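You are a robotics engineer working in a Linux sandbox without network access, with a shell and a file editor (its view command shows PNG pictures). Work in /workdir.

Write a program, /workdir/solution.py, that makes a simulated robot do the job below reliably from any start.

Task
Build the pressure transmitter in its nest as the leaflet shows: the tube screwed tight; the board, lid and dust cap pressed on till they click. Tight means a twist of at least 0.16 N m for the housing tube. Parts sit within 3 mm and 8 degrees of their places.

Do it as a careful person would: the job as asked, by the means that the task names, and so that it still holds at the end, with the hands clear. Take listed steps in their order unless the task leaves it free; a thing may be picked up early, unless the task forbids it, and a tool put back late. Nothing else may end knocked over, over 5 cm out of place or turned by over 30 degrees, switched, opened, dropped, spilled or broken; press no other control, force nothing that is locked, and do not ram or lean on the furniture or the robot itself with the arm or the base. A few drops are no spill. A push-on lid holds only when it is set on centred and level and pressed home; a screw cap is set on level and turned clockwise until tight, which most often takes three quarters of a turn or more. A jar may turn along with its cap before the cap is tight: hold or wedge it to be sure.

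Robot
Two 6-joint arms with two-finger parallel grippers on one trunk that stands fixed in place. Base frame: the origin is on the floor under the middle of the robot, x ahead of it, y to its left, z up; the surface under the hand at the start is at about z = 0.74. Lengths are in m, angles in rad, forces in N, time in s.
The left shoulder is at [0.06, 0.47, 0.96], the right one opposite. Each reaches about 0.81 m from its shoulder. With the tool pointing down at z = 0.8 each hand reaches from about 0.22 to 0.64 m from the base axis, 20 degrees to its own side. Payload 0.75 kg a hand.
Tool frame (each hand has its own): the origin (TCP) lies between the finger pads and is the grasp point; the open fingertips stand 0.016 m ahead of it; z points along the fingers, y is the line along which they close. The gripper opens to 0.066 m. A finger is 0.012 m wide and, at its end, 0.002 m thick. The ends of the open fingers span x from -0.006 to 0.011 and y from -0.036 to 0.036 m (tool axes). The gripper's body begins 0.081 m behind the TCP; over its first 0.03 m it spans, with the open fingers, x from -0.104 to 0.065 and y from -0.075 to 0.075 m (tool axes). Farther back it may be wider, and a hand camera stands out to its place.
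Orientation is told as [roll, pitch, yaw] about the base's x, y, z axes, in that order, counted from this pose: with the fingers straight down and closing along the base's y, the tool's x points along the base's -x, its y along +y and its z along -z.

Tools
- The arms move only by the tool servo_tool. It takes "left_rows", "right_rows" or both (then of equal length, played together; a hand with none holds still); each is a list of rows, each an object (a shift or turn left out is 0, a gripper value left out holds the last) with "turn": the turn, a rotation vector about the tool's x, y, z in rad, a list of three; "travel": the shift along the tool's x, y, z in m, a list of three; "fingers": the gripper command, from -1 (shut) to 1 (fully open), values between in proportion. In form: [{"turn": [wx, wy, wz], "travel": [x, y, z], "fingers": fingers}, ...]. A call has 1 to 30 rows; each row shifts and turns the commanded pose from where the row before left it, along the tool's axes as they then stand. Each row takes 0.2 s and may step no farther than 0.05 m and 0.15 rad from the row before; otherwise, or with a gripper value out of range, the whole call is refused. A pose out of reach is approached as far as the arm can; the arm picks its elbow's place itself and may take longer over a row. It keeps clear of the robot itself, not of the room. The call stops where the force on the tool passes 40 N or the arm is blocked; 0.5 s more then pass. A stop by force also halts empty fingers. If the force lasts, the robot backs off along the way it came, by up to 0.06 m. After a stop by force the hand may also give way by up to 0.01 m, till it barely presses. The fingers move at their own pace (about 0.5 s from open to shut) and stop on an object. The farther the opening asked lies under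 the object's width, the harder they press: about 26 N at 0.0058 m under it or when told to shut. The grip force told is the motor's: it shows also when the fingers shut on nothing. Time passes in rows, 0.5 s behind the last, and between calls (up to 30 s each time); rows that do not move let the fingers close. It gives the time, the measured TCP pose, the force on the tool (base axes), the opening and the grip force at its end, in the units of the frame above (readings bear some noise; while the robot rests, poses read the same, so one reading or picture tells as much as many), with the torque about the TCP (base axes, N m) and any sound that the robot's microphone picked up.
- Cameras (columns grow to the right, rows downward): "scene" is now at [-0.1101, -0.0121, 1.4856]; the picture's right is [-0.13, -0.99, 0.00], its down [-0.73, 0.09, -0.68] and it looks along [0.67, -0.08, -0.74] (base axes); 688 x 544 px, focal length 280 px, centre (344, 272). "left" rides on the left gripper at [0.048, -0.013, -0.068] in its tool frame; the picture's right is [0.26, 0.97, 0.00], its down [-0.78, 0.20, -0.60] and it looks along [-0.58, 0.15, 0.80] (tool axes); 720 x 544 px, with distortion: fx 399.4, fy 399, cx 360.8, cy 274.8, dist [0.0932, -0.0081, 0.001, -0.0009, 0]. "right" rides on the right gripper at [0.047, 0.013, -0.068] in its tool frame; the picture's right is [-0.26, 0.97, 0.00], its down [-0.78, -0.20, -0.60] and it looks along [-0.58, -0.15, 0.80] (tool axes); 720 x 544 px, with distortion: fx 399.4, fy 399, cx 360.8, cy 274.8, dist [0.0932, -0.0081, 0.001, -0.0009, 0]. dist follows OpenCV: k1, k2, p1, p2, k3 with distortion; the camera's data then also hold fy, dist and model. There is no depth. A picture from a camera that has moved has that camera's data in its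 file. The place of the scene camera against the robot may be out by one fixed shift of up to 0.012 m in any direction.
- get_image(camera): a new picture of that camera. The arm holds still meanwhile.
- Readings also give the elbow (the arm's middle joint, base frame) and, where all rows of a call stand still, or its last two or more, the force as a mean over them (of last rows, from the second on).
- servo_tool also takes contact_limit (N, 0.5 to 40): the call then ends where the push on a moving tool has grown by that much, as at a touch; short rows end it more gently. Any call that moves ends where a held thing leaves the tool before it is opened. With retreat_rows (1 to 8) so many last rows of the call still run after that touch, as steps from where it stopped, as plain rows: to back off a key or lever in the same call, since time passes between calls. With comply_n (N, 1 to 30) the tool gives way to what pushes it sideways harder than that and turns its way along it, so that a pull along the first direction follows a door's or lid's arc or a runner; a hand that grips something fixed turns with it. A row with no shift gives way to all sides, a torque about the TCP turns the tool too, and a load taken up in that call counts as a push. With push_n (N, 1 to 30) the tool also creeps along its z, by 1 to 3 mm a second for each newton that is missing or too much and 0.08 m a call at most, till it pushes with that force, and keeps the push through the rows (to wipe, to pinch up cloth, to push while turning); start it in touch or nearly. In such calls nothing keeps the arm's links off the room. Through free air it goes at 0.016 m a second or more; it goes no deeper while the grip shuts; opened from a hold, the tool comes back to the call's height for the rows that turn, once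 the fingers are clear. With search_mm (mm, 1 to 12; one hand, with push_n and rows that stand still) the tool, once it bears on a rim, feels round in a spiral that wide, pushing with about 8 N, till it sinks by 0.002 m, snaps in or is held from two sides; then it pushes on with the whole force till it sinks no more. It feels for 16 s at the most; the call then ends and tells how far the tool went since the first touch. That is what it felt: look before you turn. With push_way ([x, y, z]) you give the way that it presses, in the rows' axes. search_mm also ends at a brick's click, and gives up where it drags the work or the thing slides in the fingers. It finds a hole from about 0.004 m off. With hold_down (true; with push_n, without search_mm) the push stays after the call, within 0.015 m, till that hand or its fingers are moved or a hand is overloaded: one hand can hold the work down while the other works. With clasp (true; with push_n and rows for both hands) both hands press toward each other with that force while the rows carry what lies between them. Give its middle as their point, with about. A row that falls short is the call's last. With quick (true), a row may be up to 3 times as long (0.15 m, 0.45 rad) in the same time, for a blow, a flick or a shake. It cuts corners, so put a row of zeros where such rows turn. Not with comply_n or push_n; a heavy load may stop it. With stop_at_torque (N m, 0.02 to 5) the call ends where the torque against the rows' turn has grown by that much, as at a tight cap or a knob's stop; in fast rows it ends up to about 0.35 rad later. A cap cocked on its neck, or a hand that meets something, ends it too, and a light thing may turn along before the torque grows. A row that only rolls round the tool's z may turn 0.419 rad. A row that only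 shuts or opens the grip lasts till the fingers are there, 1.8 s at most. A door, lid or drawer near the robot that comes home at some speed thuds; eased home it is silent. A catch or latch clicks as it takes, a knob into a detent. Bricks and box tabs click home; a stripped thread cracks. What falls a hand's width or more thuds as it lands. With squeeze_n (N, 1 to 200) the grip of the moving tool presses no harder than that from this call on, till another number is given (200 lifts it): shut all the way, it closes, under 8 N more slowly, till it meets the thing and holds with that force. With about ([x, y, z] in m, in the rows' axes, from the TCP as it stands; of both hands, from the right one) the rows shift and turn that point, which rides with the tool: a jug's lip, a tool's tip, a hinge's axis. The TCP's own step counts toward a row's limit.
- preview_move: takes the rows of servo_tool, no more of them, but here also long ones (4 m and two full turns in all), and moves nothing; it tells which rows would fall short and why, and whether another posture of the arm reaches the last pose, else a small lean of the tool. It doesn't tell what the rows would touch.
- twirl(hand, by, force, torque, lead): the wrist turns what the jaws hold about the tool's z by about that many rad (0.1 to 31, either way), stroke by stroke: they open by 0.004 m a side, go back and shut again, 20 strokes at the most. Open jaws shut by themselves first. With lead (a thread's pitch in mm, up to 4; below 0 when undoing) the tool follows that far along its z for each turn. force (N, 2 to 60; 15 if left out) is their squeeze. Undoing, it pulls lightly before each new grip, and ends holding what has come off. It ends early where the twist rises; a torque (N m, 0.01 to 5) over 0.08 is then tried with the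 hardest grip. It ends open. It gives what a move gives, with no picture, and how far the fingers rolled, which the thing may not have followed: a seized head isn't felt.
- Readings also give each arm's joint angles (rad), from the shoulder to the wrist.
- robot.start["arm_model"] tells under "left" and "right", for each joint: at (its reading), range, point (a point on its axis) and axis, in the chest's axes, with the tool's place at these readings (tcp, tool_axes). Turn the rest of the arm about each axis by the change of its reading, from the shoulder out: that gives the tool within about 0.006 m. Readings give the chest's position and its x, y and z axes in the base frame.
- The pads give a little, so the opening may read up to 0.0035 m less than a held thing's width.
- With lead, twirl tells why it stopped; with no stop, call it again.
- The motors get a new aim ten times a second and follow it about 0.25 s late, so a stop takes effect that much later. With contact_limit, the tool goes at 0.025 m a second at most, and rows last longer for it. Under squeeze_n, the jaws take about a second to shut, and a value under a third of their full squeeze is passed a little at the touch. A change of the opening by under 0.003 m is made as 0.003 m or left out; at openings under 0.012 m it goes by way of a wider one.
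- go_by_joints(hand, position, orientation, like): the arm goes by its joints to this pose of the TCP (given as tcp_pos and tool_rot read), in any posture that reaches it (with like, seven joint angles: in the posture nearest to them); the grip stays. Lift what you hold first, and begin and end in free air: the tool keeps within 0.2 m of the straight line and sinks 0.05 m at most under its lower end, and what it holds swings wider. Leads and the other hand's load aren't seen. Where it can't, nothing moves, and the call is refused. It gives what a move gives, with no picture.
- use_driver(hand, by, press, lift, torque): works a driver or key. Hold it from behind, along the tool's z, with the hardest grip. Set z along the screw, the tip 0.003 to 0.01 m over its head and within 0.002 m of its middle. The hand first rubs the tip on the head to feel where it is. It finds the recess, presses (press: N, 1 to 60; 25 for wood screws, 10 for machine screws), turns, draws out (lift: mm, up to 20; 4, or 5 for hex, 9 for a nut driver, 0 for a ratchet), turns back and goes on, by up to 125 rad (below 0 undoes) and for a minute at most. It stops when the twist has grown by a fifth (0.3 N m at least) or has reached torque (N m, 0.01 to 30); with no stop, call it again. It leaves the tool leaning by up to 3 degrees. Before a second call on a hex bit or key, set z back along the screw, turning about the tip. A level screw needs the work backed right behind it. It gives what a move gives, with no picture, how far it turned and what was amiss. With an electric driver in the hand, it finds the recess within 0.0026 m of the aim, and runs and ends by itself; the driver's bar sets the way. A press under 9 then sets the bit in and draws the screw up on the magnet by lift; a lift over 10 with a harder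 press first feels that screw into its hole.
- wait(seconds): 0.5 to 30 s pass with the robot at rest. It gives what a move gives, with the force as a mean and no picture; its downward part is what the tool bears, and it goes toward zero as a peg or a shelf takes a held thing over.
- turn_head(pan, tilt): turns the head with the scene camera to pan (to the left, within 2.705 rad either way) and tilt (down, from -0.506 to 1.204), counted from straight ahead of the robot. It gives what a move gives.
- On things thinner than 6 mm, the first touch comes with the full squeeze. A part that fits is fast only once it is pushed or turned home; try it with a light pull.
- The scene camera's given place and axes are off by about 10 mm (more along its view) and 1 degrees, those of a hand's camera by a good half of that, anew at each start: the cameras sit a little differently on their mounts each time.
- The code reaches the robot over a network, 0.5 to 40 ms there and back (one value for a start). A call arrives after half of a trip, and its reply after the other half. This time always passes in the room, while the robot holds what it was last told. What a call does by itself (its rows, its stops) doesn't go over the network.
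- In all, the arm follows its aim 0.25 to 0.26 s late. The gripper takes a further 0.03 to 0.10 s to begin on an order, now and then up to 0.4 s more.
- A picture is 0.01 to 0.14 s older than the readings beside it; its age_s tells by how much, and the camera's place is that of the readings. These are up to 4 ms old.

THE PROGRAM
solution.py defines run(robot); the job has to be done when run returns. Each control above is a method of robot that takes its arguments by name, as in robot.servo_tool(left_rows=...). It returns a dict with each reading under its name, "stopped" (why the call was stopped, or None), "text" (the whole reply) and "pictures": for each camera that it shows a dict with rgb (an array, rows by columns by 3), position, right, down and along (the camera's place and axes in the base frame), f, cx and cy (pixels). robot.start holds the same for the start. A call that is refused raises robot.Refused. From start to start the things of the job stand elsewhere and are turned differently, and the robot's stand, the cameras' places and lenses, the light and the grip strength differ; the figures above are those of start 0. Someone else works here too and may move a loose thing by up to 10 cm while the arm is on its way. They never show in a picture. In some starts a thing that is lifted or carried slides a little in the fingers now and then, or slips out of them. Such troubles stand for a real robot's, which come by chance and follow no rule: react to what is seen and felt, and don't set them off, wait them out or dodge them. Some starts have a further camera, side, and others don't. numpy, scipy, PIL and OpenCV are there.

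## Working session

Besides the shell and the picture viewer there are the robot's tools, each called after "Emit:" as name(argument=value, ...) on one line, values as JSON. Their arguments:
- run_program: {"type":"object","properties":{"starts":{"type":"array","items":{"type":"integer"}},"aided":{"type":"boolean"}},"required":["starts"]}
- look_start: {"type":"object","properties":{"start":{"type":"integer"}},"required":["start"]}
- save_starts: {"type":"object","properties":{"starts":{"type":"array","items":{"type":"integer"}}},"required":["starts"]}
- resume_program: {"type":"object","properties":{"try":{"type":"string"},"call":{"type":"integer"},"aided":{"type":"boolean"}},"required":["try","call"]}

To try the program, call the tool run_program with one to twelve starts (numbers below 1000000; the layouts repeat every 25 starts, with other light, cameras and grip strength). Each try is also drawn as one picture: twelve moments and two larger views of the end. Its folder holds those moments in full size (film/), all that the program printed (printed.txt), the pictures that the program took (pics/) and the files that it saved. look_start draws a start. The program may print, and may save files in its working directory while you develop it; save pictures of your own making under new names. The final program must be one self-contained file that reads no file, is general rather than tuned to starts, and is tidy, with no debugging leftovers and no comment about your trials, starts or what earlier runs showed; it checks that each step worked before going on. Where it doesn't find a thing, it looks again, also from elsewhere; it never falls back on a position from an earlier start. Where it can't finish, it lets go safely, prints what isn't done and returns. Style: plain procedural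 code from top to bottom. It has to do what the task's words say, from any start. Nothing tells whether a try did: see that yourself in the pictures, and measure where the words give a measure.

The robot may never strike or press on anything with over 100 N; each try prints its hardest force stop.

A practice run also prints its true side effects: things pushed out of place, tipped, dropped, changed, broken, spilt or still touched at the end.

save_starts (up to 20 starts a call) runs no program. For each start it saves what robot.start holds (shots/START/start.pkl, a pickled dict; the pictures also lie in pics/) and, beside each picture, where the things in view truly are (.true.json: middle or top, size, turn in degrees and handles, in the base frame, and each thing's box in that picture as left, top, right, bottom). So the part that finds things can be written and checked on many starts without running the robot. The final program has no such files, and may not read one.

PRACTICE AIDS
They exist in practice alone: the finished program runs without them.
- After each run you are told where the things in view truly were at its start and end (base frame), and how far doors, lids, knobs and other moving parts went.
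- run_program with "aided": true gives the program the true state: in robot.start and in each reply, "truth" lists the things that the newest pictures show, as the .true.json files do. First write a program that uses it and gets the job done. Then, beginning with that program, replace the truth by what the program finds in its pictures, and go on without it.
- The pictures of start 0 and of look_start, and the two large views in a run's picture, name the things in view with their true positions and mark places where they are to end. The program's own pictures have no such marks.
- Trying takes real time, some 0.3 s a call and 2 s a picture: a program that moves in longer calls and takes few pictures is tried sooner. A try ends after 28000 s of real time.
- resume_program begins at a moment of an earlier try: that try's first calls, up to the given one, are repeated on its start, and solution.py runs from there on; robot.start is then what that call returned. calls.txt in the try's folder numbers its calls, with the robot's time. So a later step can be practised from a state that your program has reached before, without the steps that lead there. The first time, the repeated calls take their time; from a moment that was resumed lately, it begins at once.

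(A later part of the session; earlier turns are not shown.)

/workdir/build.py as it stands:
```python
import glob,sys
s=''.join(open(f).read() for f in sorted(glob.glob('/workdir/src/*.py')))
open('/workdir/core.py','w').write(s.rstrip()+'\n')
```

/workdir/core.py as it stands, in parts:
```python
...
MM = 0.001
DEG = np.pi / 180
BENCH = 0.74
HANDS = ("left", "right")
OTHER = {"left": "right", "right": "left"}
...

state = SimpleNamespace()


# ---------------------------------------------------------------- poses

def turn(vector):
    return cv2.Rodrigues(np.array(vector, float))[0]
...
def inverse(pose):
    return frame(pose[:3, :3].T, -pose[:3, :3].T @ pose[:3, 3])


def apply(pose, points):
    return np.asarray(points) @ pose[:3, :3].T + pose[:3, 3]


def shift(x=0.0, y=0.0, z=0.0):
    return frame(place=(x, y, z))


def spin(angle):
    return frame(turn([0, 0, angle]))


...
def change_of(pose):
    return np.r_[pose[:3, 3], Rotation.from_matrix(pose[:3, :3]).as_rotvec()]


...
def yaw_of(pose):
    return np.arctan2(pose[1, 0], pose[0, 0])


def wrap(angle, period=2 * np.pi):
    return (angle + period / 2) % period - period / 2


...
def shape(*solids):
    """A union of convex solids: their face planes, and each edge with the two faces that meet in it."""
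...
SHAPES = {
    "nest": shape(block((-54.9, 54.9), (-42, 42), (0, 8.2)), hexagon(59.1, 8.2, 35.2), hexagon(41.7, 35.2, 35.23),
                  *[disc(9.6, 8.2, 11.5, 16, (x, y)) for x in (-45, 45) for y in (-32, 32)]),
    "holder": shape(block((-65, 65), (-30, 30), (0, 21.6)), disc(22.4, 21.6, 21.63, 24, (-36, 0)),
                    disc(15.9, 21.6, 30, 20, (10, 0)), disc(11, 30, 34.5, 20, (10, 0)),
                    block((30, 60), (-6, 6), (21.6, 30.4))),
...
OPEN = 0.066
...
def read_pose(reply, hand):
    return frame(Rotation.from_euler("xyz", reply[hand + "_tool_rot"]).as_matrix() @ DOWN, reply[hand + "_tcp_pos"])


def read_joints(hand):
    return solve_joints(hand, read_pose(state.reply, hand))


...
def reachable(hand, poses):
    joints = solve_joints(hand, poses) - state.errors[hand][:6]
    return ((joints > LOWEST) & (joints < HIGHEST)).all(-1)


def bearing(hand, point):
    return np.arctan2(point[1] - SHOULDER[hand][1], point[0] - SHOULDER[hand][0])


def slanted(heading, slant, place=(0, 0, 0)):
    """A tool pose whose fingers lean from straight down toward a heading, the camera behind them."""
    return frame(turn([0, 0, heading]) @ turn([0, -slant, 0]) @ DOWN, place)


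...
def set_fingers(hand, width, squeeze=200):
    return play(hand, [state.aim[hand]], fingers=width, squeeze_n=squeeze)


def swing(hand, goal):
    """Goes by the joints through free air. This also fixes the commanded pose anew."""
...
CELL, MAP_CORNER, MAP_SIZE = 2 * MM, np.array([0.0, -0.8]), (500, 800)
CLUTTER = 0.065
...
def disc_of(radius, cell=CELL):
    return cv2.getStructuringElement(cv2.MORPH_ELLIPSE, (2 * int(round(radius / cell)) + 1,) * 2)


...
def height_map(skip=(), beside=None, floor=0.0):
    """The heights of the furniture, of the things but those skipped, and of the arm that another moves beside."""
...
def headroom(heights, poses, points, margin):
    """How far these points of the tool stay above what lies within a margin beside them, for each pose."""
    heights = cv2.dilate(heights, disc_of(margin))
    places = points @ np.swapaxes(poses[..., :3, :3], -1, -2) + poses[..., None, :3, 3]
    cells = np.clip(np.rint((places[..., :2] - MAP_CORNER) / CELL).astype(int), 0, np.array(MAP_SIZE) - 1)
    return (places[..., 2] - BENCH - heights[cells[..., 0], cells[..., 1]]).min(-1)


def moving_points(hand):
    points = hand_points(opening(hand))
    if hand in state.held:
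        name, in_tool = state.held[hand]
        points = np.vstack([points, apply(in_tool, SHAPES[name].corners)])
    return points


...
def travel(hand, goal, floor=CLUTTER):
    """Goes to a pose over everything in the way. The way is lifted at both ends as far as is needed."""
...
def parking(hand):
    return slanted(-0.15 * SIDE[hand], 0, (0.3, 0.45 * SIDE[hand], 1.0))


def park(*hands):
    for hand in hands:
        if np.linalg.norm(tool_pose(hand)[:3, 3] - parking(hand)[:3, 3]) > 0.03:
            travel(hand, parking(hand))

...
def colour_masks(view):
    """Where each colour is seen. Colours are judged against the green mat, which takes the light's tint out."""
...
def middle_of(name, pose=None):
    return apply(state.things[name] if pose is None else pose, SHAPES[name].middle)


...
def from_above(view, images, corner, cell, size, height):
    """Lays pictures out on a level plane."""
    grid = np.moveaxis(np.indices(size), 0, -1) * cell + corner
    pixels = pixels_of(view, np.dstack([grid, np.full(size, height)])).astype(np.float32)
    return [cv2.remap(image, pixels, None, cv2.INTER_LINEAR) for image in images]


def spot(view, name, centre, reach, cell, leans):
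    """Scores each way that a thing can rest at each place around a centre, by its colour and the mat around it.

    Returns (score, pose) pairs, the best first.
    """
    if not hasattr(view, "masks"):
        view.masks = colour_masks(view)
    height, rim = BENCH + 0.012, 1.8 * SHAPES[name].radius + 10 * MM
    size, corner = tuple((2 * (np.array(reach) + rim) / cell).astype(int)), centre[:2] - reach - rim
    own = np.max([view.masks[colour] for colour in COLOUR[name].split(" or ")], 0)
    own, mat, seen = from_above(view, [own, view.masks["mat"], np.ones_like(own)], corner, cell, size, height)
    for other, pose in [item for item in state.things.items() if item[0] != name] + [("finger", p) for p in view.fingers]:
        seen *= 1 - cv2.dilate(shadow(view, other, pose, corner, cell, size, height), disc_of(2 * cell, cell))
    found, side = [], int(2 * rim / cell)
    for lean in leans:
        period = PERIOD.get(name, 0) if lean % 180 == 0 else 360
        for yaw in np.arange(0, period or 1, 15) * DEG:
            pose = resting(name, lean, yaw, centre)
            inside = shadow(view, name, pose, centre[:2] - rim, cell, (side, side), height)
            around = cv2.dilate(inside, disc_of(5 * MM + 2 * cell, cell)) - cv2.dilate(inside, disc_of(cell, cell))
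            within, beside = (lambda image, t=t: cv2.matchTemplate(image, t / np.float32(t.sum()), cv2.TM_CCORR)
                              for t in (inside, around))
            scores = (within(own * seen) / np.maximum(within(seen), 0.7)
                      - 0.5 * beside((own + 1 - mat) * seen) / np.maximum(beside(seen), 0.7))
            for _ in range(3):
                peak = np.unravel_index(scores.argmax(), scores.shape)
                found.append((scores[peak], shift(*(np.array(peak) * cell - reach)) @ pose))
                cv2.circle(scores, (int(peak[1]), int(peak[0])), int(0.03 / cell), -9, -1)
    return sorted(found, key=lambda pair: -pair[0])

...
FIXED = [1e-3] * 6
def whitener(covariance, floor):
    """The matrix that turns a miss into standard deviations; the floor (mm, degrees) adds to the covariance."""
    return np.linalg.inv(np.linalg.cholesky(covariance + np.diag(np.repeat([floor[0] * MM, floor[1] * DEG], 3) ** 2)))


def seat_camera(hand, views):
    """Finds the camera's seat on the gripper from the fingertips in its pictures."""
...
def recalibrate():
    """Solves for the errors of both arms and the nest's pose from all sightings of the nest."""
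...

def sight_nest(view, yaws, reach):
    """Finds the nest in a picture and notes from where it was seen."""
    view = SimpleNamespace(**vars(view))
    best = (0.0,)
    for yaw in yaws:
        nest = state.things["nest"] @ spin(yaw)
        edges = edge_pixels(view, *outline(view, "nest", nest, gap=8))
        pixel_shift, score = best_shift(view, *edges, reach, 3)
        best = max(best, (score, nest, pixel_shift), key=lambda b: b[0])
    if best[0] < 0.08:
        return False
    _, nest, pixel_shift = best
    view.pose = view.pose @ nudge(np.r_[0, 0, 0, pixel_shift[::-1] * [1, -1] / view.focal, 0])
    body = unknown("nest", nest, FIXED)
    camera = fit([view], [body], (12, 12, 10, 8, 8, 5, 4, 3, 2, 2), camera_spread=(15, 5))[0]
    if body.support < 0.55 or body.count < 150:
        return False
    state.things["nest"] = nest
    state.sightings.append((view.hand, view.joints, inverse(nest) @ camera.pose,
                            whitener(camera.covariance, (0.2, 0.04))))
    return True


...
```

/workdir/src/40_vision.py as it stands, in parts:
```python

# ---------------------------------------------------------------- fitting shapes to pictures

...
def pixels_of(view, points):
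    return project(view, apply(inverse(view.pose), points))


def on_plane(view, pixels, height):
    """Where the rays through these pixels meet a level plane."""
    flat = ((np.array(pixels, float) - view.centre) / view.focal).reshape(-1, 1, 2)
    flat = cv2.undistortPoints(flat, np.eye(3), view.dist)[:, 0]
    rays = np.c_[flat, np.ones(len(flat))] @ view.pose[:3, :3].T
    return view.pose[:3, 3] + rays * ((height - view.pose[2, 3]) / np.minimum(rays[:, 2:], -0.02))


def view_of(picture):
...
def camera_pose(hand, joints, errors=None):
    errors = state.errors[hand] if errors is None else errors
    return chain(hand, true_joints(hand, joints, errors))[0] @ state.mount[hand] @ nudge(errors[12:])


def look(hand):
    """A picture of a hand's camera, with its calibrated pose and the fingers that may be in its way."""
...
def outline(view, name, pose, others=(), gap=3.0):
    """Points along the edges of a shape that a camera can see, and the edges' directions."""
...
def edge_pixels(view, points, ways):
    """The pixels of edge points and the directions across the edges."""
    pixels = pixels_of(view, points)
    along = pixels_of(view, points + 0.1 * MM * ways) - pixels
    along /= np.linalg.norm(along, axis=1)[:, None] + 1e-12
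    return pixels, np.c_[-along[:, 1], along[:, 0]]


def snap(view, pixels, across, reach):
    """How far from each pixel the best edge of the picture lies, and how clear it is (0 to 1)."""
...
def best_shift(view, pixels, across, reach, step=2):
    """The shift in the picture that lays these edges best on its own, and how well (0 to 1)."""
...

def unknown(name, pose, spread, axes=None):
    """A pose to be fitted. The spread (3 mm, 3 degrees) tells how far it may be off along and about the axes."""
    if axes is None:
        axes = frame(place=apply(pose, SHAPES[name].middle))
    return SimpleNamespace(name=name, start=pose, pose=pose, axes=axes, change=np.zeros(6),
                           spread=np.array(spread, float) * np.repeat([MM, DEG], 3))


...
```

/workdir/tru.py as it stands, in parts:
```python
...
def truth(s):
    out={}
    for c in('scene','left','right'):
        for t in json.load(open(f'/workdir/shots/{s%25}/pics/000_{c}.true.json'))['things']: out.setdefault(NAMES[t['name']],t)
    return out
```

```bash
cd /workdir && python3 - <<'E'
s=open('src/50_calib.py').read()
i=s.index('def sight_nest')
s=s[:i]+'''def sight_nest(view):
    """Finds the nest in a picture and notes from where it was seen."""
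    view, nest = SimpleNamespace(**vars(view)), state.things["nest"]
    score, seen = spot(view, "nest", nest[:3, 3], np.array([0.07, 0.07]), 2 * MM, [0])[0]
    if score < 0.4:
        return False
    seen = seen @ spin(np.pi * (abs(wrap(yaw_of(seen) - yaw_of(nest))) > np.pi / 2))
    view.pose = nest @ inverse(aligned(view, "nest", seen)[1]) @ view.pose
    view.fingers = []
    body = unknown("nest", nest, FIXED)
    camera = fit([view], [body], (12, 12, 10, 8, 8, 5, 4, 3, 2, 2), camera_spread=(15, 5))[0]
    if body.support < 0.5 or body.count < 150:
        return False
    state.sightings.append((view.hand, view.joints, inverse(nest) @ camera.pose,
                            whitener(camera.covariance, (0.2, 0.04))))
    recalibrate()
    return True


def calibrate(hand):
    """Looks at the fingertips, then at the nest from several sides."""
    views = []
    for width in (0.03, OPEN):
        set_fingers(hand, width)
        views.append(look(hand))
    seat_camera(hand, views)
    count = 0
    for wish in ((0.2, 0, 0, 0), (0.13, 25, 0, 0), (0.11, 5, 40, 0), (0.09, -10, 0, 0), (0.11, 5, -40, 0),
                 (0.11, 25, -25, 50), (0.11, 25, 25, -50), (0.16, 10, 20, 0), (0.16, 10, -20, 0)):
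        if count < 7 and go_to_see(hand, apply(state.things["nest"], [0, 0, 0.02]), *wish, floor=CLUTTER):
            views.append(look(hand))
            count += sight_nest(views[-1])
    seated = seat_camera(hand, views)
    recalibrate()
    park(hand)
    if count < 4 or not seated:
        raise Stuck(f"the {hand} arm could not be calibrated on the nest")
'''
open('src/50_calib.py','w').write(s)

s=open('src/10_head.py').read()
s=s.replace('''state = SimpleNamespace()
''','''state = SimpleNamespace()


class Stuck(Exception):
    """The job cannot go on."""
''')
open('src/10_head.py','w').write(s)

s=open('src/40_vision.py').read()
s=s.replace('''def unknown(''','''def aligned(view, name, pose, turns=(-6, -3, 0, 3, 6), reach=12, others=()):
    """Turns and shifts a resting thing till its edges lie best on those of the picture. Returns (score, pose)."""
    middle, found = apply(pose, SHAPES[name].middle), []
    for angle in turns:
        turned = shift(*middle) @ spin(angle * DEG) @ shift(*-middle) @ pose
        pixel_shift, score = best_shift(view, *edge_pixels(view, *outline(view, name, turned, others, 5)), reach)
        found.append((score, shift(*(on_plane(view, [pixels_of(view, middle) + pixel_shift], middle[2])[0] - middle))
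                      @ turned))
    return max(found, key=lambda pair: pair[0])


def unknown(''')
open('src/40_vision.py','w').write(s)

s=open('src/45_colour.py').read()
s=s.replace('''    own, mat, seen = from_above(view, [own, view.masks["mat"], np.ones_like(own)], corner, cell, size, height)
''','''    own, mat, seen = from_above(view, [own, view.masks["mat"], getattr(view, "bench", np.ones_like(own))],
                                corner, cell, size, height)
''')
s+='''

def survey():
    """A picture of the scene camera. Its bench mask leaves out the robot and what stands around the mat."""
    view = view_of(state.robot.get_image(camera="scene")["pictures"]["scene"])
    view.pose = shift(*state.scene_shift) @ view.pose
    view.masks = colour_masks(view)
    scale = view.focal[0] / 0.95
    other = cv2.medianBlur((view.masks["mat"] == 0).astype(np.uint8), 5)
    labels = cv2.connectedComponents(cv2.morphologyEx(other, cv2.MORPH_OPEN, disc_of(0.04 * scale, 1)))[1]
    large = np.bincount(labels.ravel()) > (0.25 * scale) ** 2
    view.bench = 1 - cv2.dilate(((labels > 0) & large[labels]).astype(np.float32), disc_of(0.006 * scale, 1))
    return view


def map_furniture(view):
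    """All that hides the far part of the mat counts as standing there; from its foot it rises like the leaflet."""
    free = from_above(view, [view.bench], MAP_CORNER, CELL, MAP_SIZE, BENCH)[0] > 0.5
    free[:int(0.55 / CELL)] = True
    depth = cv2.distanceTransform((~free).astype(np.uint8), cv2.DIST_L2, 5) * CELL
    state.furniture = np.where(free, 0, np.minimum(0.08 + 2.7 * depth, 0.28)).astype(np.float32)


def spot_in_scene(view, name, leans):
    return spot(view, name, np.array([0.47, 0, 0]), np.array([0.29, 0.62]), 3 * MM, leans)


def aimed(hand, point, distance, slant, swivel, roll):
    """The tool pose from which a hand's camera has a point in its middle, this far beyond the fingers."""
    tool = slanted(bearing(hand, point) + swivel * DEG, slant * DEG) @ spin(roll * DEG)
    tool[:3, 3] = point - tool[:3, :3] @ apply(state.mount[hand], [0, 0, 0.084 + distance])
    return tool


def go_to_see(hand, point, distance, slant, swivel=0, roll=0, floor=0.0, sees=None):
    """Goes to the safe viewpoint that is nearest to the wished one (and that passes a test, if one is given)."""
    changes = sorted(itertools.product((0, 0.025, 0.05, 0.09, 0.14), (0, -10, 10, -20, 20, 30),
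                                       (0, -15, 15, -30, 30, -50, 50)),
                     key=lambda c: c[0] / 0.025 + abs(c[1]) / 9 + abs(c[2]) / 16)
    poses = np.array([aimed(hand, point, distance + d, slant + s, swivel + w, roll) for d, s, w in changes])
    heights = height_map(beside=OTHER[hand], floor=floor)
    safe = reachable(hand, poses) & (headroom(heights, poses, moving_points(hand), 15 * MM) > 12 * MM)
    for pose in itertools.islice(filter(sees or (lambda _: True), poses[safe]), 3):
        if travel(hand, pose):
            return True
    return False
'''
open('src/45_colour.py','w').write(s)
E
cat > src/90_run.py <<'E'

# ---------------------------------------------------------------- the job

def begin(robot):
    """Clears the scene camera's view, finds the nest and calibrates both arms on it."""
    vars(state).update(
        robot=robot, reply=robot.start, clicks=0, things={}, held={}, aim={}, seat={}, sightings=[],
        scene_shift=np.zeros(3), errors={hand: np.zeros(18) for hand in HANDS},
        lag_change={hand: np.zeros((2, 6)) for hand in HANDS},
        mount={hand: inverse(read_pose(robot.start, hand)) @ view_of(robot.start["pictures"][hand]).pose
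               for hand in HANDS})
    for hand in HANDS:
        state.aim[hand] = read_joints(hand)
        swing(hand, parking(hand))
    for pan, tilt in ((0, 0.95), (0.25, 0.85), (-0.25, 0.85)):
        robot.turn_head(pan=pan, tilt=tilt)
        view = survey()
        score, rough = spot_in_scene(view, "nest", [0])[0]
        if score > 0.5:
            break
    else:
        raise Stuck("the nest was not found")
    state.things["nest"] = rough @ spin(np.pi * (np.sin(yaw_of(rough)) > 0))
    map_furniture(view)
    for hand in HANDS:
        calibrate(hand)
    state.scene_shift = (state.things["nest"] - rough)[:3, 3] * [1, 1, 0]
    map_furniture(survey())
E
cat > harness.py <<'E'
"""Development harness: logs replies for replay, draws fits, keeps checkpoints."""
import pickle, cv2, numpy as np, sys, time, os, zlib
np.set_printoptions(precision=2,suppress=True,linewidth=220)
class Logged:
    def __init__(s,robot,n=0):
        s.robot=robot;s.start=robot.start;s.Refused=robot.Refused;s.n=n;s.f=open('replies.pkl','wb');s.truth={}
        s.keep('start',{},robot.start)
    def keep(s,name,kw,r):
        pickle.dump((name,kw,r),s.f);s.f.flush()
        if isinstance(r,dict):
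            t=r.get('truth') or []
            for x in (t['things'] if isinstance(t,dict) else t): s.truth[x['name']]=x
    def __getattr__(s,name):
        def call(**kw):
            s.n+=1
            try: r=getattr(s.robot,name)(**kw)
            except s.Refused as e:
                s.keep(name,kw,str(e));print('REFUSED',name,e);raise
            s.keep(name,kw,r);return r
        return call
def load(path):
    out=[];f=open(path,'rb')
    while True:
        try: out.append(pickle.load(f))
        except EOFError: return out
class Replay:
    class Refused(Exception): pass
    def __init__(s,path):
        s.log=load(path);s.start=s.log[0][2];s.i=0
    def __getattr__(s,name):
        def call(**kw):
            s.i+=1
            if s.i>=len(s.log): raise SystemExit('end of log')
            n,k,r=s.log[s.i]
            if n!=name: raise SystemExit(f'replay differs at {s.i}: {n} vs {name}')
            if isinstance(r,str): raise s.Refused(r)
            return r
        return call
def overlay(c,view,bodies,pose=None,screens=(),size=None,scale=1):
    from types import SimpleNamespace
    v=SimpleNamespace(**vars(view));v.pose=view.pose if pose is None else pose
    im=v.rgb[...,::-1].copy();x0=y0=0
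    if size:
        m=c.pixels_of(v,c.middle_of(*bodies[0]));x0=int(np.clip(m[0]-size/2,0,im.shape[1]-size));y0=int(np.clip(m[1]-size/2,0,im.shape[0]-size));im=im[y0:y0+size,x0:x0+size]
    im=cv2.resize(im,None,fx=scale,fy=scale,interpolation=cv2.INTER_CUBIC)
    for i,(n,p) in enumerate(bodies):
        pts,ways=c.outline(v,n,p,[b for j,b in enumerate(bodies) if j!=i]+list(screens),4)
        if not len(pts): continue
        px,ac=c.edge_pixels(v,pts,ways);off,cl=c.snap(v,px,ac,2)
        for q,o,k in zip(px,off,cl):
            q=((q-[x0,y0]+.5)*scale-.5).round().astype(int);cv2.circle(im,(int(q[0]),int(q[1])),1 if scale>1 else 0,(0,255,255) if k>.1 and abs(o)<1 else (255,0,255),-1)
    return im[::-1,::-1].copy()
def instrument(c):
    fit=c.fit;os.makedirs('fits',exist_ok=True)
    def drawn(views,bodies,*a,**k):
        cams=fit(views,bodies,*a,**k);drawn.n+=1
        if getattr(c.state,'quiet',False): return cams
        ims=[overlay(c,v,[(b.name,b.pose) for b in bodies],cam.pose,k.get('screens',()),320,2) for v,cam in zip(views,cams)]
        im=np.hstack(ims);cv2.putText(im,' '.join(f'{b.name} {b.support:.2f}/{b.count}' for b in bodies),(5,20),0,.6,(0,255,255),2)
        cv2.imwrite(f'fits/{c.state.robot.n:04d}_{drawn.n:03d}_{bodies[0].name}.jpg',im);return cams
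    drawn.n=0;c.fit=drawn
def checkpoint(c,tag):
    d={k:v for k,v in vars(c.state).items() if k!='robot'};d['reply']={k:v for k,v in d['reply'].items() if k!='pictures'}
    pickle.dump((c.state.robot.n,d),open(f'ck_{tag}.pkl','wb'));print(f'== checkpoint {tag} after call {c.state.robot.n}')
def restore(c,robot,path):
    n,d=pickle.load(open(path,'rb'));vars(c.state).update(d);c.state.robot=Logged(robot,n)
E
cat > solution.py <<'E'
import sys; sys.path.insert(0,'/workdir')
import core as c, harness as H, numpy as np, time
def run(robot):
    H.instrument(c)
    r=H.Logged(robot)
    sn=c.sight_nest
    def s2(v):
        ok=sn(v);print(r.n,v.hand,ok,(c.state.things['nest'][:3,3]*1000),np.degrees(c.yaw_of(c.state.things['nest'])).round(2),c.state.errors[v.hand]*1000);return ok
    c.sight_nest=s2
    c.begin(r)
    H.checkpoint(c,'cal')
    N=c.state.things['nest']
    for h,j,sf,w in c.state.sightings:
        print(h,j,c.change_of(c.inverse(N@sf)@c.camera_pose(h,j))*1000)
    print(c.state.scene_shift*1000,time.process_time())
E
python3 build.py && python3 -c "import core"
```

```text
(no output)
```

Emit:
run_program(starts=[1,9,19,4], aided=true)

```text
start 1: the program ran to its end; ended at 70 s after 43 calls; force stops 0; side effects: none; picture: runs/009_start1/film.png
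truly, at the start (base frame, m): pressure port middle [0.543, 0.083, 0.766], turned -62.0 degrees; sealing gasket middle [0.438, 0.134, 0.772], turned -91.0 degrees; measuring cell middle [0.451, 0.256, 0.747], turned -76.0 degrees; board carrier middle [0.513, -0.044, 0.752], turned 55.0 degrees; circuit board middle [0.438, 0.099, 0.781], turned -91.0 degrees; housing tube middle [0.414, -0.259, 0.761], turned -66.0 degrees; connector lid middle [0.445, -0.16, 0.754], turned 113.0 degrees; dust cap middle [0.515, -0.115, 0.748], turned 138.0 degrees; parts holder middle [0.438, 0.144, 0.757], turned -91.0 degrees
truly, at the end (base frame, m): pressure port middle [0.543, 0.083, 0.766], turned -62.0 degrees; sealing gasket middle [0.438, 0.134, 0.772], turned -91.0 degrees; measuring cell middle [0.451, 0.256, 0.747], turned -76.0 degrees; board carrier middle [0.513, -0.044, 0.752], turned 55.0 degrees; circuit board middle [0.438, 0.099, 0.781], turned -91.0 degrees; housing tube middle [0.414, -0.259, 0.761], turned -66.0 degrees; connector lid middle [0.445, -0.16, 0.754], turned 113.0 degrees; dust cap middle [0.515, -0.115, 0.748], turned 138.0 degrees; parts holder middle [0.438, 0.144, 0.757], turned -91.0 degrees
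.68  -4.25 -73.3    0.    -2.02   3.81   0.9  -10.3    0.     4.16   2.4    3.38   3.03   5.19  -4.53]
29 right True [451.02  -0.88 740.77] -90.23 [  5.25  -1.54  -4.58  -0.39 -12.86 -25.97  -0.    -0.04  -0.05   0.    -0.    -0.    -3.7    3.75   1.73   4.17  -0.72   7.  ]
31 right True [454.13   1.71 739.71] -89.77 [  7.47   2.15  -0.52 -10.84 -28.97 -28.06   0.    -3.06  -4.69  -0.06   6.31  -0.    -3.61   3.83   1.69   4.65  -2.33   7.  ]
33 right True [456.14   3.34 739.45] -89.51 [  6.05   8.5   -9.72 -12.3  -28.81 -32.1   -0.    -4.42  -5.67   0.1    7.31   0.    -3.62   4.     1.68   6.9   -1.99   6.78]
35 right True [455.34   2.5  739.26] -89.52 [  6.23   5.29  -3.44 -12.66 -32.25 -31.41   0.    -2.51  -4.39   0.24   9.01   0.    -3.42   4.03   1.66   7.35  -2.21   6.73]
37 right True [454.67   1.77 739.29] -89.5 [  5.89   1.61   2.87 -13.28 -35.41 -31.88   0.     0.05  -4.69  -0.27   4.08   0.    -3.27   3.96   1.68   7.27  -1.09   6.96]
39 right True [454.46   1.65 739.7 ] -89.52 [  5.77   0.08   3.78 -13.18 -34.98 -31.82   0.     2.24  -3.23  -1.08   3.71  -0.    -3.28   3.93   1.71   7.05  -0.45   7.08]
41 right True [454.55   1.67 739.3 ] -89.51 [  5.29   1.16   3.09 -12.5  -35.1  -32.46   0.     1.25  -5.88  -1.55   2.84  -0.    -3.27   3.93   1.68   7.48  -0.74   6.99]
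== checkpoint cal after call 43
left [-0.97  0.55  1.23 -0.    1.35 -0.07] [ 0.59 -1.03 -0.01 -4.27 -2.38 -0.72]
left [-0.93  0.54  1.57  0.04  0.77  0.  ] [ 0.14  0.3  -0.15  1.62 -0.54 -1.23]
left [-1.01  0.86  0.94  0.07  1.29 -0.77] [ 0.23  0.32 -0.16  1.48 -0.37 -0.36]
left [-0.9   1.08  0.46  0.04  1.78  0.32] [ 0.08 -1.27  0.13 -5.98 -0.35  0.17]
left [-0.79  0.76  1.13 -0.06  1.19  0.88] [ 0.19  0.19  0.11  2.1  -1.13  0.18]
left [-0.67  0.68  1.28 -0.19  0.98  1.68] [ 1.43  0.27  0.33  1.84 -5.6  -1.73]
left [-1.19  0.69  1.28  0.38  0.88 -1.74] [-0.61  1.66 -0.64  6.33  3.13  2.13]
right [0.94 0.53 1.26 0.   1.35 0.06] [-1.24 -1.33  0.47 -4.67  3.85 -0.27]
right [ 0.91  0.52  1.59 -0.02  0.78  0.08] [-0.31 -0.22  0.15 -1.47  1.76  0.84]
right [ 0.78  0.77  1.1   0.08  1.24 -0.78] [-0.49  0.09  0.27 -0.13  1.84  0.55]
right [0.9  0.8  1.01 0.01 1.36 0.06] [-1.12  0.04  0.01 -0.06  4.5   0.81]
right [ 0.99  0.87  0.92 -0.05  1.32  0.87] [-0.16  0.64 -0.31  3.65 -0.64  0.56]
right [ 1.17  0.69  1.26 -0.36  0.92  1.84] [ 1.83  0.85 -0.99  3.81 -8.06 -1.86]
right [ 0.66  0.69  1.25  0.2   1.02 -1.57] [ 0.42 -1.05  0.53 -4.59 -0.89 -1.51]
[13.57 12.68 -0.  ] 14.512256029

start 9: the program ran to its end; ended at 70 s after 43 calls; force stops 0; side effects: none; picture: runs/009_start9/film.png
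truly, at the start (base frame, m): pressure port middle [0.336, 0.283, 0.766], turned -59.0 degrees; sealing gasket middle [0.568, 0.359, 0.772], turned -61.0 degrees; measuring cell middle [0.603, 0.215, 0.747], turned 21.0 degrees; board carrier middle [0.459, 0.285, 0.752], turned 70.0 degrees; circuit board middle [0.584, 0.328, 0.781], turned -61.0 degrees; housing tube middle [0.492, 0.098, 0.761], turned 76.0 degrees; connector lid middle [0.487, -0.058, 0.754], turned 129.0 degrees; dust cap middle [0.449, -0.116, 0.748], turned 134.0 degrees; parts holder middle [0.563, 0.368, 0.757], turned -61.0 degrees
truly, at the end (base frame, m): pressure port middle [0.336, 0.283, 0.766], turned -59.0 degrees; sealing gasket middle [0.568, 0.359, 0.772], turned -61.0 degrees; measuring cell middle [0.603, 0.215, 0.747], turned 21.0 degrees; board carrier middle [0.459, 0.285, 0.752], turned 70.0 degrees; circuit board middle [0.584, 0.328, 0.781], turned -61.0 degrees; housing tube middle [0.492, 0.098, 0.761], turned 76.0 degrees; connector lid middle [0.487, -0.058, 0.754], turned 129.0 degrees; dust cap middle [0.449, -0.116, 0.748], turned 134.0 degrees; parts holder middle [0.563, 0.368, 0.757], turned -61.0 degrees
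0.34 -74.42  -0.   -12.02  -5.35   0.18   6.56  -0.     2.03  -0.63   0.14  -1.85  -0.18   7.39]
29 right True [504.97 198.85 737.41] -90.36 [-9.78 -4.3   2.62  1.75 12.49 47.11 -0.   -0.21  0.05  0.    0.05  0.   -0.91 -0.02 -1.3   0.08 -0.77  1.07]
31 right True [504.24 196.97 738.12] -90.46 [-31.08 -12.56 -10.46  55.25  38.34   4.82  -0.    -0.43  -0.2    0.01  -0.2   -0.    -6.14  -4.37  -1.69  -0.17   3.39   4.68]
33 right True [503.28 195.46 738.11] -90.67 [-39.36 -10.44 -15.04  58.96  46.75   0.44   0.     0.98   0.52  -0.07  -1.46   0.    -1.63  -5.5   -4.41  -3.13   4.76   4.14]
35 right True [503.71 196.24 738.13] -90.59 [-36.73  -4.91 -11.66  58.58  38.94   0.51   0.    -4.14  -0.5    0.42  -2.39  -0.    -2.55  -1.9   -6.2   -3.4    4.57   4.34]
37 right True [504.67 197.78 737.95] -90.4 [-32.4   10.16 -20.98  56.69  38.3    0.41  -0.   -11.11  -2.62  -0.12  -4.61  -0.    -4.77   3.74  -8.68  -4.09   4.86   5.32]
39 right True [504.09 197.07 738.05] -90.56 [-32.22   3.47 -12.22  58.02  35.94   3.01   0.    -8.56  -1.67   0.36  -3.89   0.    -4.27   3.35  -8.32  -3.56   2.59   3.53]
41 right True [504.31 197.44 738.03] -90.51 [-32.4    3.44 -12.13  58.02  34.81   2.84  -0.    -7.31  -0.93   0.03  -3.9   -0.    -3.99   3.6   -8.25  -2.88   2.19   3.13]
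== checkpoint cal after call 43
left [-0.61  0.21  1.77 -0.01  1.15 -0.08] [ 0.28 -0.05  0.14 -0.36 -0.66 -0.34]
left [-0.6   0.29  2.    0.03  0.61  0.01] [ 0.47  0.53 -0.02  2.04 -2.64 -0.39]
left [-0.7   0.55  1.52  0.09  1.04 -0.82] [-0.07  0.49 -0.03  0.88  1.12  0.14]
left [-0.57  0.7   1.25 -0.    1.38  0.05] [ 0.61 -0.58  0.09 -2.54 -2.82 -0.34]
left [-0.45  0.48  1.65 -0.07  0.99  0.91] [-0.17 -0.45  0.35 -2.26 -0.12 -0.86]
left [-0.3   0.42  1.75 -0.24  0.81  1.78] [-0.17  0.52  0.    2.31  0.33  0.07]
left [-0.92  0.43  1.73  0.48  0.75 -1.93] [-1.4   0.71 -0.53  3.21  5.92  3.26]
right [ 1.04  0.89  0.83 -0.02  1.07  0.06] [-0.27 -1.14 -0.34 -2.97 -0.08 -2.74]
right [ 1.04  0.91  0.93 -0.03  0.87  0.01] [ 0.93  1.15 -3.98  4.47 -6.55 -5.26]
right [ 0.86  0.89  0.96  0.23  0.94 -0.71] [  4.42  -0.73   1.1   -3.95 -14.46 -10.4 ]
right [ 1.07  1.01  0.68 -0.07  1.08  0.05] [ 0.15 -0.57  0.62 -2.1  -3.11 -2.55]
right [ 1.26  1.1   0.51 -0.34  1.17  0.72] [ 1.06 -2.26  2.4  -6.98 -4.47  5.64]
right [ 1.27  1.1   0.55 -0.35  0.93  1.4 ] [-3.07 -1.21  1.29 -4.44 11.05  4.99]
right [ 0.82  1.01  0.66  0.12  1.05 -1.29] [  2.61   2.69   1.1    8.05  -8.21 -11.68]
[ 7.16 -4.66 -0.  ] 16.176847426

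start 19: the program ran to its end; ended at 68 s after 43 calls; force stops 0; side effects: none; picture: runs/009_start19/film.png
truly, at the start (base frame, m): pressure port middle [0.316, 0.06, 0.766], turned -44.0 degrees; sealing gasket middle [0.462, -0.007, 0.772], turned -68.0 degrees; measuring cell middle [0.605, 0.105, 0.747], turned 4.0 degrees; board carrier middle [0.566, 0.015, 0.752], turned 113.0 degrees; circuit board middle [0.475, -0.04, 0.781], turned -68.0 degrees; housing tube middle [0.531, -0.298, 0.76], turned 5.0 degrees; connector lid middle [0.362, -0.141, 0.754], turned 60.0 degrees; dust cap middle [0.45, -0.513, 0.748], turned -92.0 degrees; parts holder middle [0.458, 0.002, 0.757], turned -68.0 degrees; transmitter leaflet middle [0.739, -0.265, 0.873], turned -95.0 degrees
truly, at the end (base frame, m): pressure port middle [0.316, 0.06, 0.766], turned -44.0 degrees; measuring cell middle [0.605, 0.105, 0.747], turned 4.0 degrees; board carrier middle [0.566, 0.015, 0.752], turned 113.0 degrees; circuit board middle [0.475, -0.04, 0.781], turned -68.0 degrees; housing tube middle [0.531, -0.298, 0.76], turned 5.0 degrees; connector lid middle [0.362, -0.141, 0.754], turned 60.0 degrees; dust cap middle [0.45, -0.513, 0.748], turned -92.0 degrees
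rue [ 505.2  -198.4   739.94] -89.77 [  0.    -1.31   3.84  15.2  -17.96 -13.01  -0.     0.33  -0.57   1.12  -2.64  -0.     1.32  -2.33 -10.94  -7.78   5.33   4.71]
29 right True [ 500.9  -201.11  739.42] -90.05 [-0.49  0.48 -3.54  2.25  1.81 -3.32 -0.    0.   -0.02  0.    0.   -0.    6.07 -5.91 -2.41 -3.44  0.53  2.78]
31 right True [ 503.14 -199.79  739.13] -89.81 [ 0.97  5.55 -9.17 -1.41 -0.87 -4.91 -0.    2.62  2.76 -0.01 -1.42 -0.    6.14 -5.84 -2.39 -2.71 -0.11  2.64]
33 right True [ 505.48 -198.36  739.07] -89.55 [ -0.38  10.98 -17.54  -1.51  -0.98  -8.78  -0.   -10.71   4.39  -0.08  -1.45   0.     6.18  -5.71  -2.44  -0.46  -0.18   2.35]
35 right True [ 503.94 -199.42  738.94] -89.67 [-0.57  6.01 -8.61 -0.64 -6.22 -7.92 -0.   -8.6   4.97  0.13  2.85 -0.    6.35 -5.68 -2.52  0.66 -0.67  2.19]
37 right True [ 503.7  -199.59  739.23] -89.67 [-1.02  4.37 -6.97 -0.84 -6.78 -8.43 -0.   -7.72  4.03 -0.26 -0.92 -0.    6.36 -5.65 -2.49  1.07  0.19  2.23]
39 right True [ 503.26 -199.85  740.06] -89.67 [-1.6   1.49 -6.09 -0.27 -4.42 -9.47 -0.   -1.76  1.35 -0.92  1.08 -0.    6.49 -5.74 -2.45  0.76  0.22  2.31]
41 right True [ 503.76 -199.56  739.65] -89.63 [ -2.27   3.83  -7.96   0.3   -4.81 -11.17   0.    -6.02   3.7   -0.69   2.5   -0.     6.62  -5.75  -2.49   0.38  -0.03   2.36]
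== checkpoint cal after call 43
left [-1.06  0.95  0.71  0.02  1.13 -0.06] [ 0.12 -0.49  0.43 -2.44 -0.85 -0.08]
left [-1.04  0.91  0.89  0.04  0.92 -0.08] [ 0.38 -0.51  0.32 -2.12 -1.89  0.71]
left [-1.09  1.07  0.62  0.12  1.05 -0.31] [ 0.4  -0.26  0.1  -1.06  0.14 -0.74]
left [-1.02  1.01  0.61 -0.01  1.17 -0.02] [ 0.34 -0.08 -0.1  -0.63 -1.12  0.62]
left [-0.83  0.88  0.91 -0.3   1.01  0.72] [ 0.75 -0.33  0.07 -1.06 -3.04 -3.7 ]
left [-0.79  1.04  0.59 -0.18  1.13  1.3 ] [ 1.52 -2.12  0.89 -7.26 -5.19 -2.03]
left [-1.14  0.85  1.02  0.05  0.68 -0.97] [ 0.56 -0.71 -0.32 -1.77 -1.74  2.11]
right [ 0.62  0.25  1.72 -0.    1.17  0.07] [ 0.57 -1.23  0.05 -4.76 -0.73  0.18]
right [ 0.6   0.27  2.02 -0.02  0.59  0.07] [-0.54 -0.11  0.02 -0.5   1.35  2.04]
right [ 0.44  0.46  1.67  0.08  0.95 -0.84] [-0.39 -0.1   0.21 -0.86  3.32 -1.55]
right [0.57 0.7  1.26 0.01 1.37 0.03] [-0.62 -0.13  0.01 -0.81  0.81  0.28]
right [ 0.7   0.53  1.55 -0.08  1.01  0.89] [ 0.5   0.09  0.02  0.13 -3.28 -0.66]
right [ 0.92  0.41  1.76 -0.48  0.72  2.02] [-0.24 -1.33 -0.24 -5.4   0.45 -0.65]
right [ 0.3   0.41  1.76  0.24  0.79 -1.7 ] [-0.28  0.59  0.27  2.48  0.8  -0.98]
[ 8.67 12.36 -0.  ] 15.029444847

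start 4: the program ran to its end; ended at 69 s after 43 calls; force stops 0; side effects: none; picture: runs/009_start4/film.png
truly, at the start (base frame, m): pressure port middle [0.465, 0.311, 0.766], turned 5.0 degrees; sealing gasket middle [0.556, 0.26, 0.772], turned -84.0 degrees; measuring cell middle [0.65, 0.239, 0.747], turned 136.0 degrees; board carrier middle [0.558, 0.391, 0.752], turned -36.0 degrees; circuit board middle [0.559, 0.225, 0.781], turned -84.0 degrees; housing tube middle [0.474, 0.115, 0.761], turned -97.0 degrees; connector lid middle [0.375, -0.188, 0.754], turned 160.0 degrees; dust cap middle [0.607, -0.261, 0.748], turned -76.0 degrees; parts holder middle [0.555, 0.269, 0.757], turned -84.0 degrees
truly, at the end (base frame, m): pressure port middle [0.465, 0.311, 0.766], turned 5.0 degrees; sealing gasket middle [0.556, 0.26, 0.772], turned -84.0 degrees; measuring cell middle [0.65, 0.239, 0.747], turned 136.0 degrees; board carrier middle [0.558, 0.391, 0.752], turned -36.0 degrees; circuit board middle [0.559, 0.225, 0.781], turned -84.0 degrees; housing tube middle [0.474, 0.115, 0.761], turned -97.0 degrees; connector lid middle [0.375, -0.188, 0.754], turned 160.0 degrees; dust cap middle [0.607, -0.261, 0.748], turned -76.0 degrees; parts holder middle [0.555, 0.269, 0.757], turned -84.0 degrees
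6.28   0.    -4.73  -7.56  -0.45  -2.15  -0.    -4.75  -4.54  -1.29  -1.23   5.52  -6.96]
29 right True [557.29  46.22 738.97] -90.26 [ -4.11  -2.3   -4.59   0.12 -10.96  24.62  -0.    -0.09  -0.07   0.    -0.02   0.     3.55  -1.99  -0.41  -1.49  -3.29  -5.26]
31 right True [557.06  45.75 739.09] -90.46 [ -6.89  -4.96   0.41   5.34 -16.25  24.28   0.     7.94   0.41  -0.03   0.12   0.     3.43  -2.12  -0.54  -2.37  -1.72  -5.39]
33 right True [558.34  47.3  739.21] -90.31 [ -6.93  -0.39  -6.56   3.62 -19.16  22.58   0.     7.88  -0.48   1.08  -1.7    0.     3.38  -1.86  -0.61   1.66  -1.1   -5.84]
35 right True [558.22  47.16 739.26] -90.31 [ -6.79  -0.99  -4.48   2.8  -20.11  23.53  -0.     3.99  -0.26   1.22  -0.34  -0.     3.3   -1.85  -0.62   1.7    0.05  -5.7 ]
37 right True [558.1   46.97 739.19] -90.29 [ -6.82  -2.47  -1.4    2.47 -22.28  23.71   0.     3.71  -1.01   1.54  -1.31  -0.     3.34  -1.79  -0.65   2.76   0.49  -5.78]
39 right True [558.08  46.91 739.04] -90.29 [ -7.13  -2.77  -0.87   2.97 -22.67  22.89   0.     4.75  -0.48   1.4   -1.07  -0.     3.4   -1.79  -0.64   2.96   0.14  -5.84]
41 right True [558.11  46.94 739.03] -90.29 [ -7.26  -2.51  -0.71   3.38 -22.89  22.41   0.     3.8   -1.79   1.35  -2.82  -0.     3.45  -1.84  -0.64   2.44  -0.23  -5.81]
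== checkpoint cal after call 43
left [-0.77  0.66  1.05 -0.    1.44 -0.06] [ 1.15 -1.16  0.06 -4.43 -4.46 -0.16]
left [-0.74  0.64  1.38  0.02  0.88 -0.12] [-0.45  0.42 -0.01  1.6   2.08  0.13]
left [-0.8   0.98  0.71  0.05  1.41 -0.64] [ 0.33  0.25 -0.19  0.08 -0.23 -0.1 ]
left [-0.73  1.03  0.59  0.01  1.57 -0.13] [ 0.55  0.33  0.02  0.58 -2.06 -0.26]
left [-0.62  0.95  0.77 -0.06  1.4   0.69] [-0.41 -0.7   0.13 -2.93  1.32  0.06]
left [-0.51  0.84  0.99 -0.16  1.14  1.45] [-0.51 -0.04  0.59 -0.31  1.54  0.64]
left [-0.99  0.81  1.03  0.35  1.02 -1.84] [-0.21 -0.3   0.23 -0.62  1.21  0.57]
right [ 0.87  0.74  1.   -0.02  1.23  0.06] [ 0.51 -1.94  0.67 -6.89 -0.82 -1.09]
right [ 0.84  0.9   0.89 -0.01  1.09  0.01] [ 0.13 -0.2  -0.07 -1.39 -1.8  -1.  ]
right [ 0.66  1.05  0.59  0.2   1.35 -0.91] [ 0.41  0.56 -0.15  0.93 -2.07  0.08]
right [ 0.85  0.99  0.66 -0.01  1.34  0.01] [ 0.42 -0.31  0.23 -0.78 -1.35 -1.15]
right [ 0.96  1.08  0.54 -0.15  1.33  0.58] [-0.44 -0.48  0.19 -1.82  0.97 -1.01]
right [ 1.02  0.93  0.83 -0.18  1.01  1.29] [ 0.17 -0.59  0.03 -2.74 -1.25  1.23]
right [ 0.69  1.03  0.62  0.07  1.27 -1.21] [-0.13  0.63 -0.19  2.99  0.52 -0.39]
[ 9.06 -5.11 -0.  ] 14.793911063
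```

```bash
cd /workdir && cat > jm.py <<'E'
import sys,cv2,numpy as np
# jm.py cols scale files... -> v/a.png
cols,sc=int(sys.argv[1]),float(sys.argv[2]);ims=[]
for f in sys.argv[3:]:
    im=cv2.imread(f);im=cv2.resize(im,None,fx=sc,fy=sc,interpolation=cv2.INTER_AREA if sc<1 else cv2.INTER_CUBIC)
    cv2.putText(im,f.split('/')[-1][:-4],(5,im.shape[0]-6),0,0.45,(255,255,0),1);ims.append(im)
h=max(i.shape[0] for i in ims);w=max(i.shape[1] for i in ims)
ims=[cv2.copyMakeBorder(i,0,h-i.shape[0],0,w-i.shape[1],0) for i in ims]
while len(ims)%cols: ims.append(ims[0]*0)
cv2.imwrite('v/a.png',np.vstack([np.hstack(ims[i:i+cols]) for i in range(0,len(ims),cols)]))
E
python3 jm.py 3 0.8 $(ls runs/009_start9/fits/* | tail -6)
```

```text
(no output)
```

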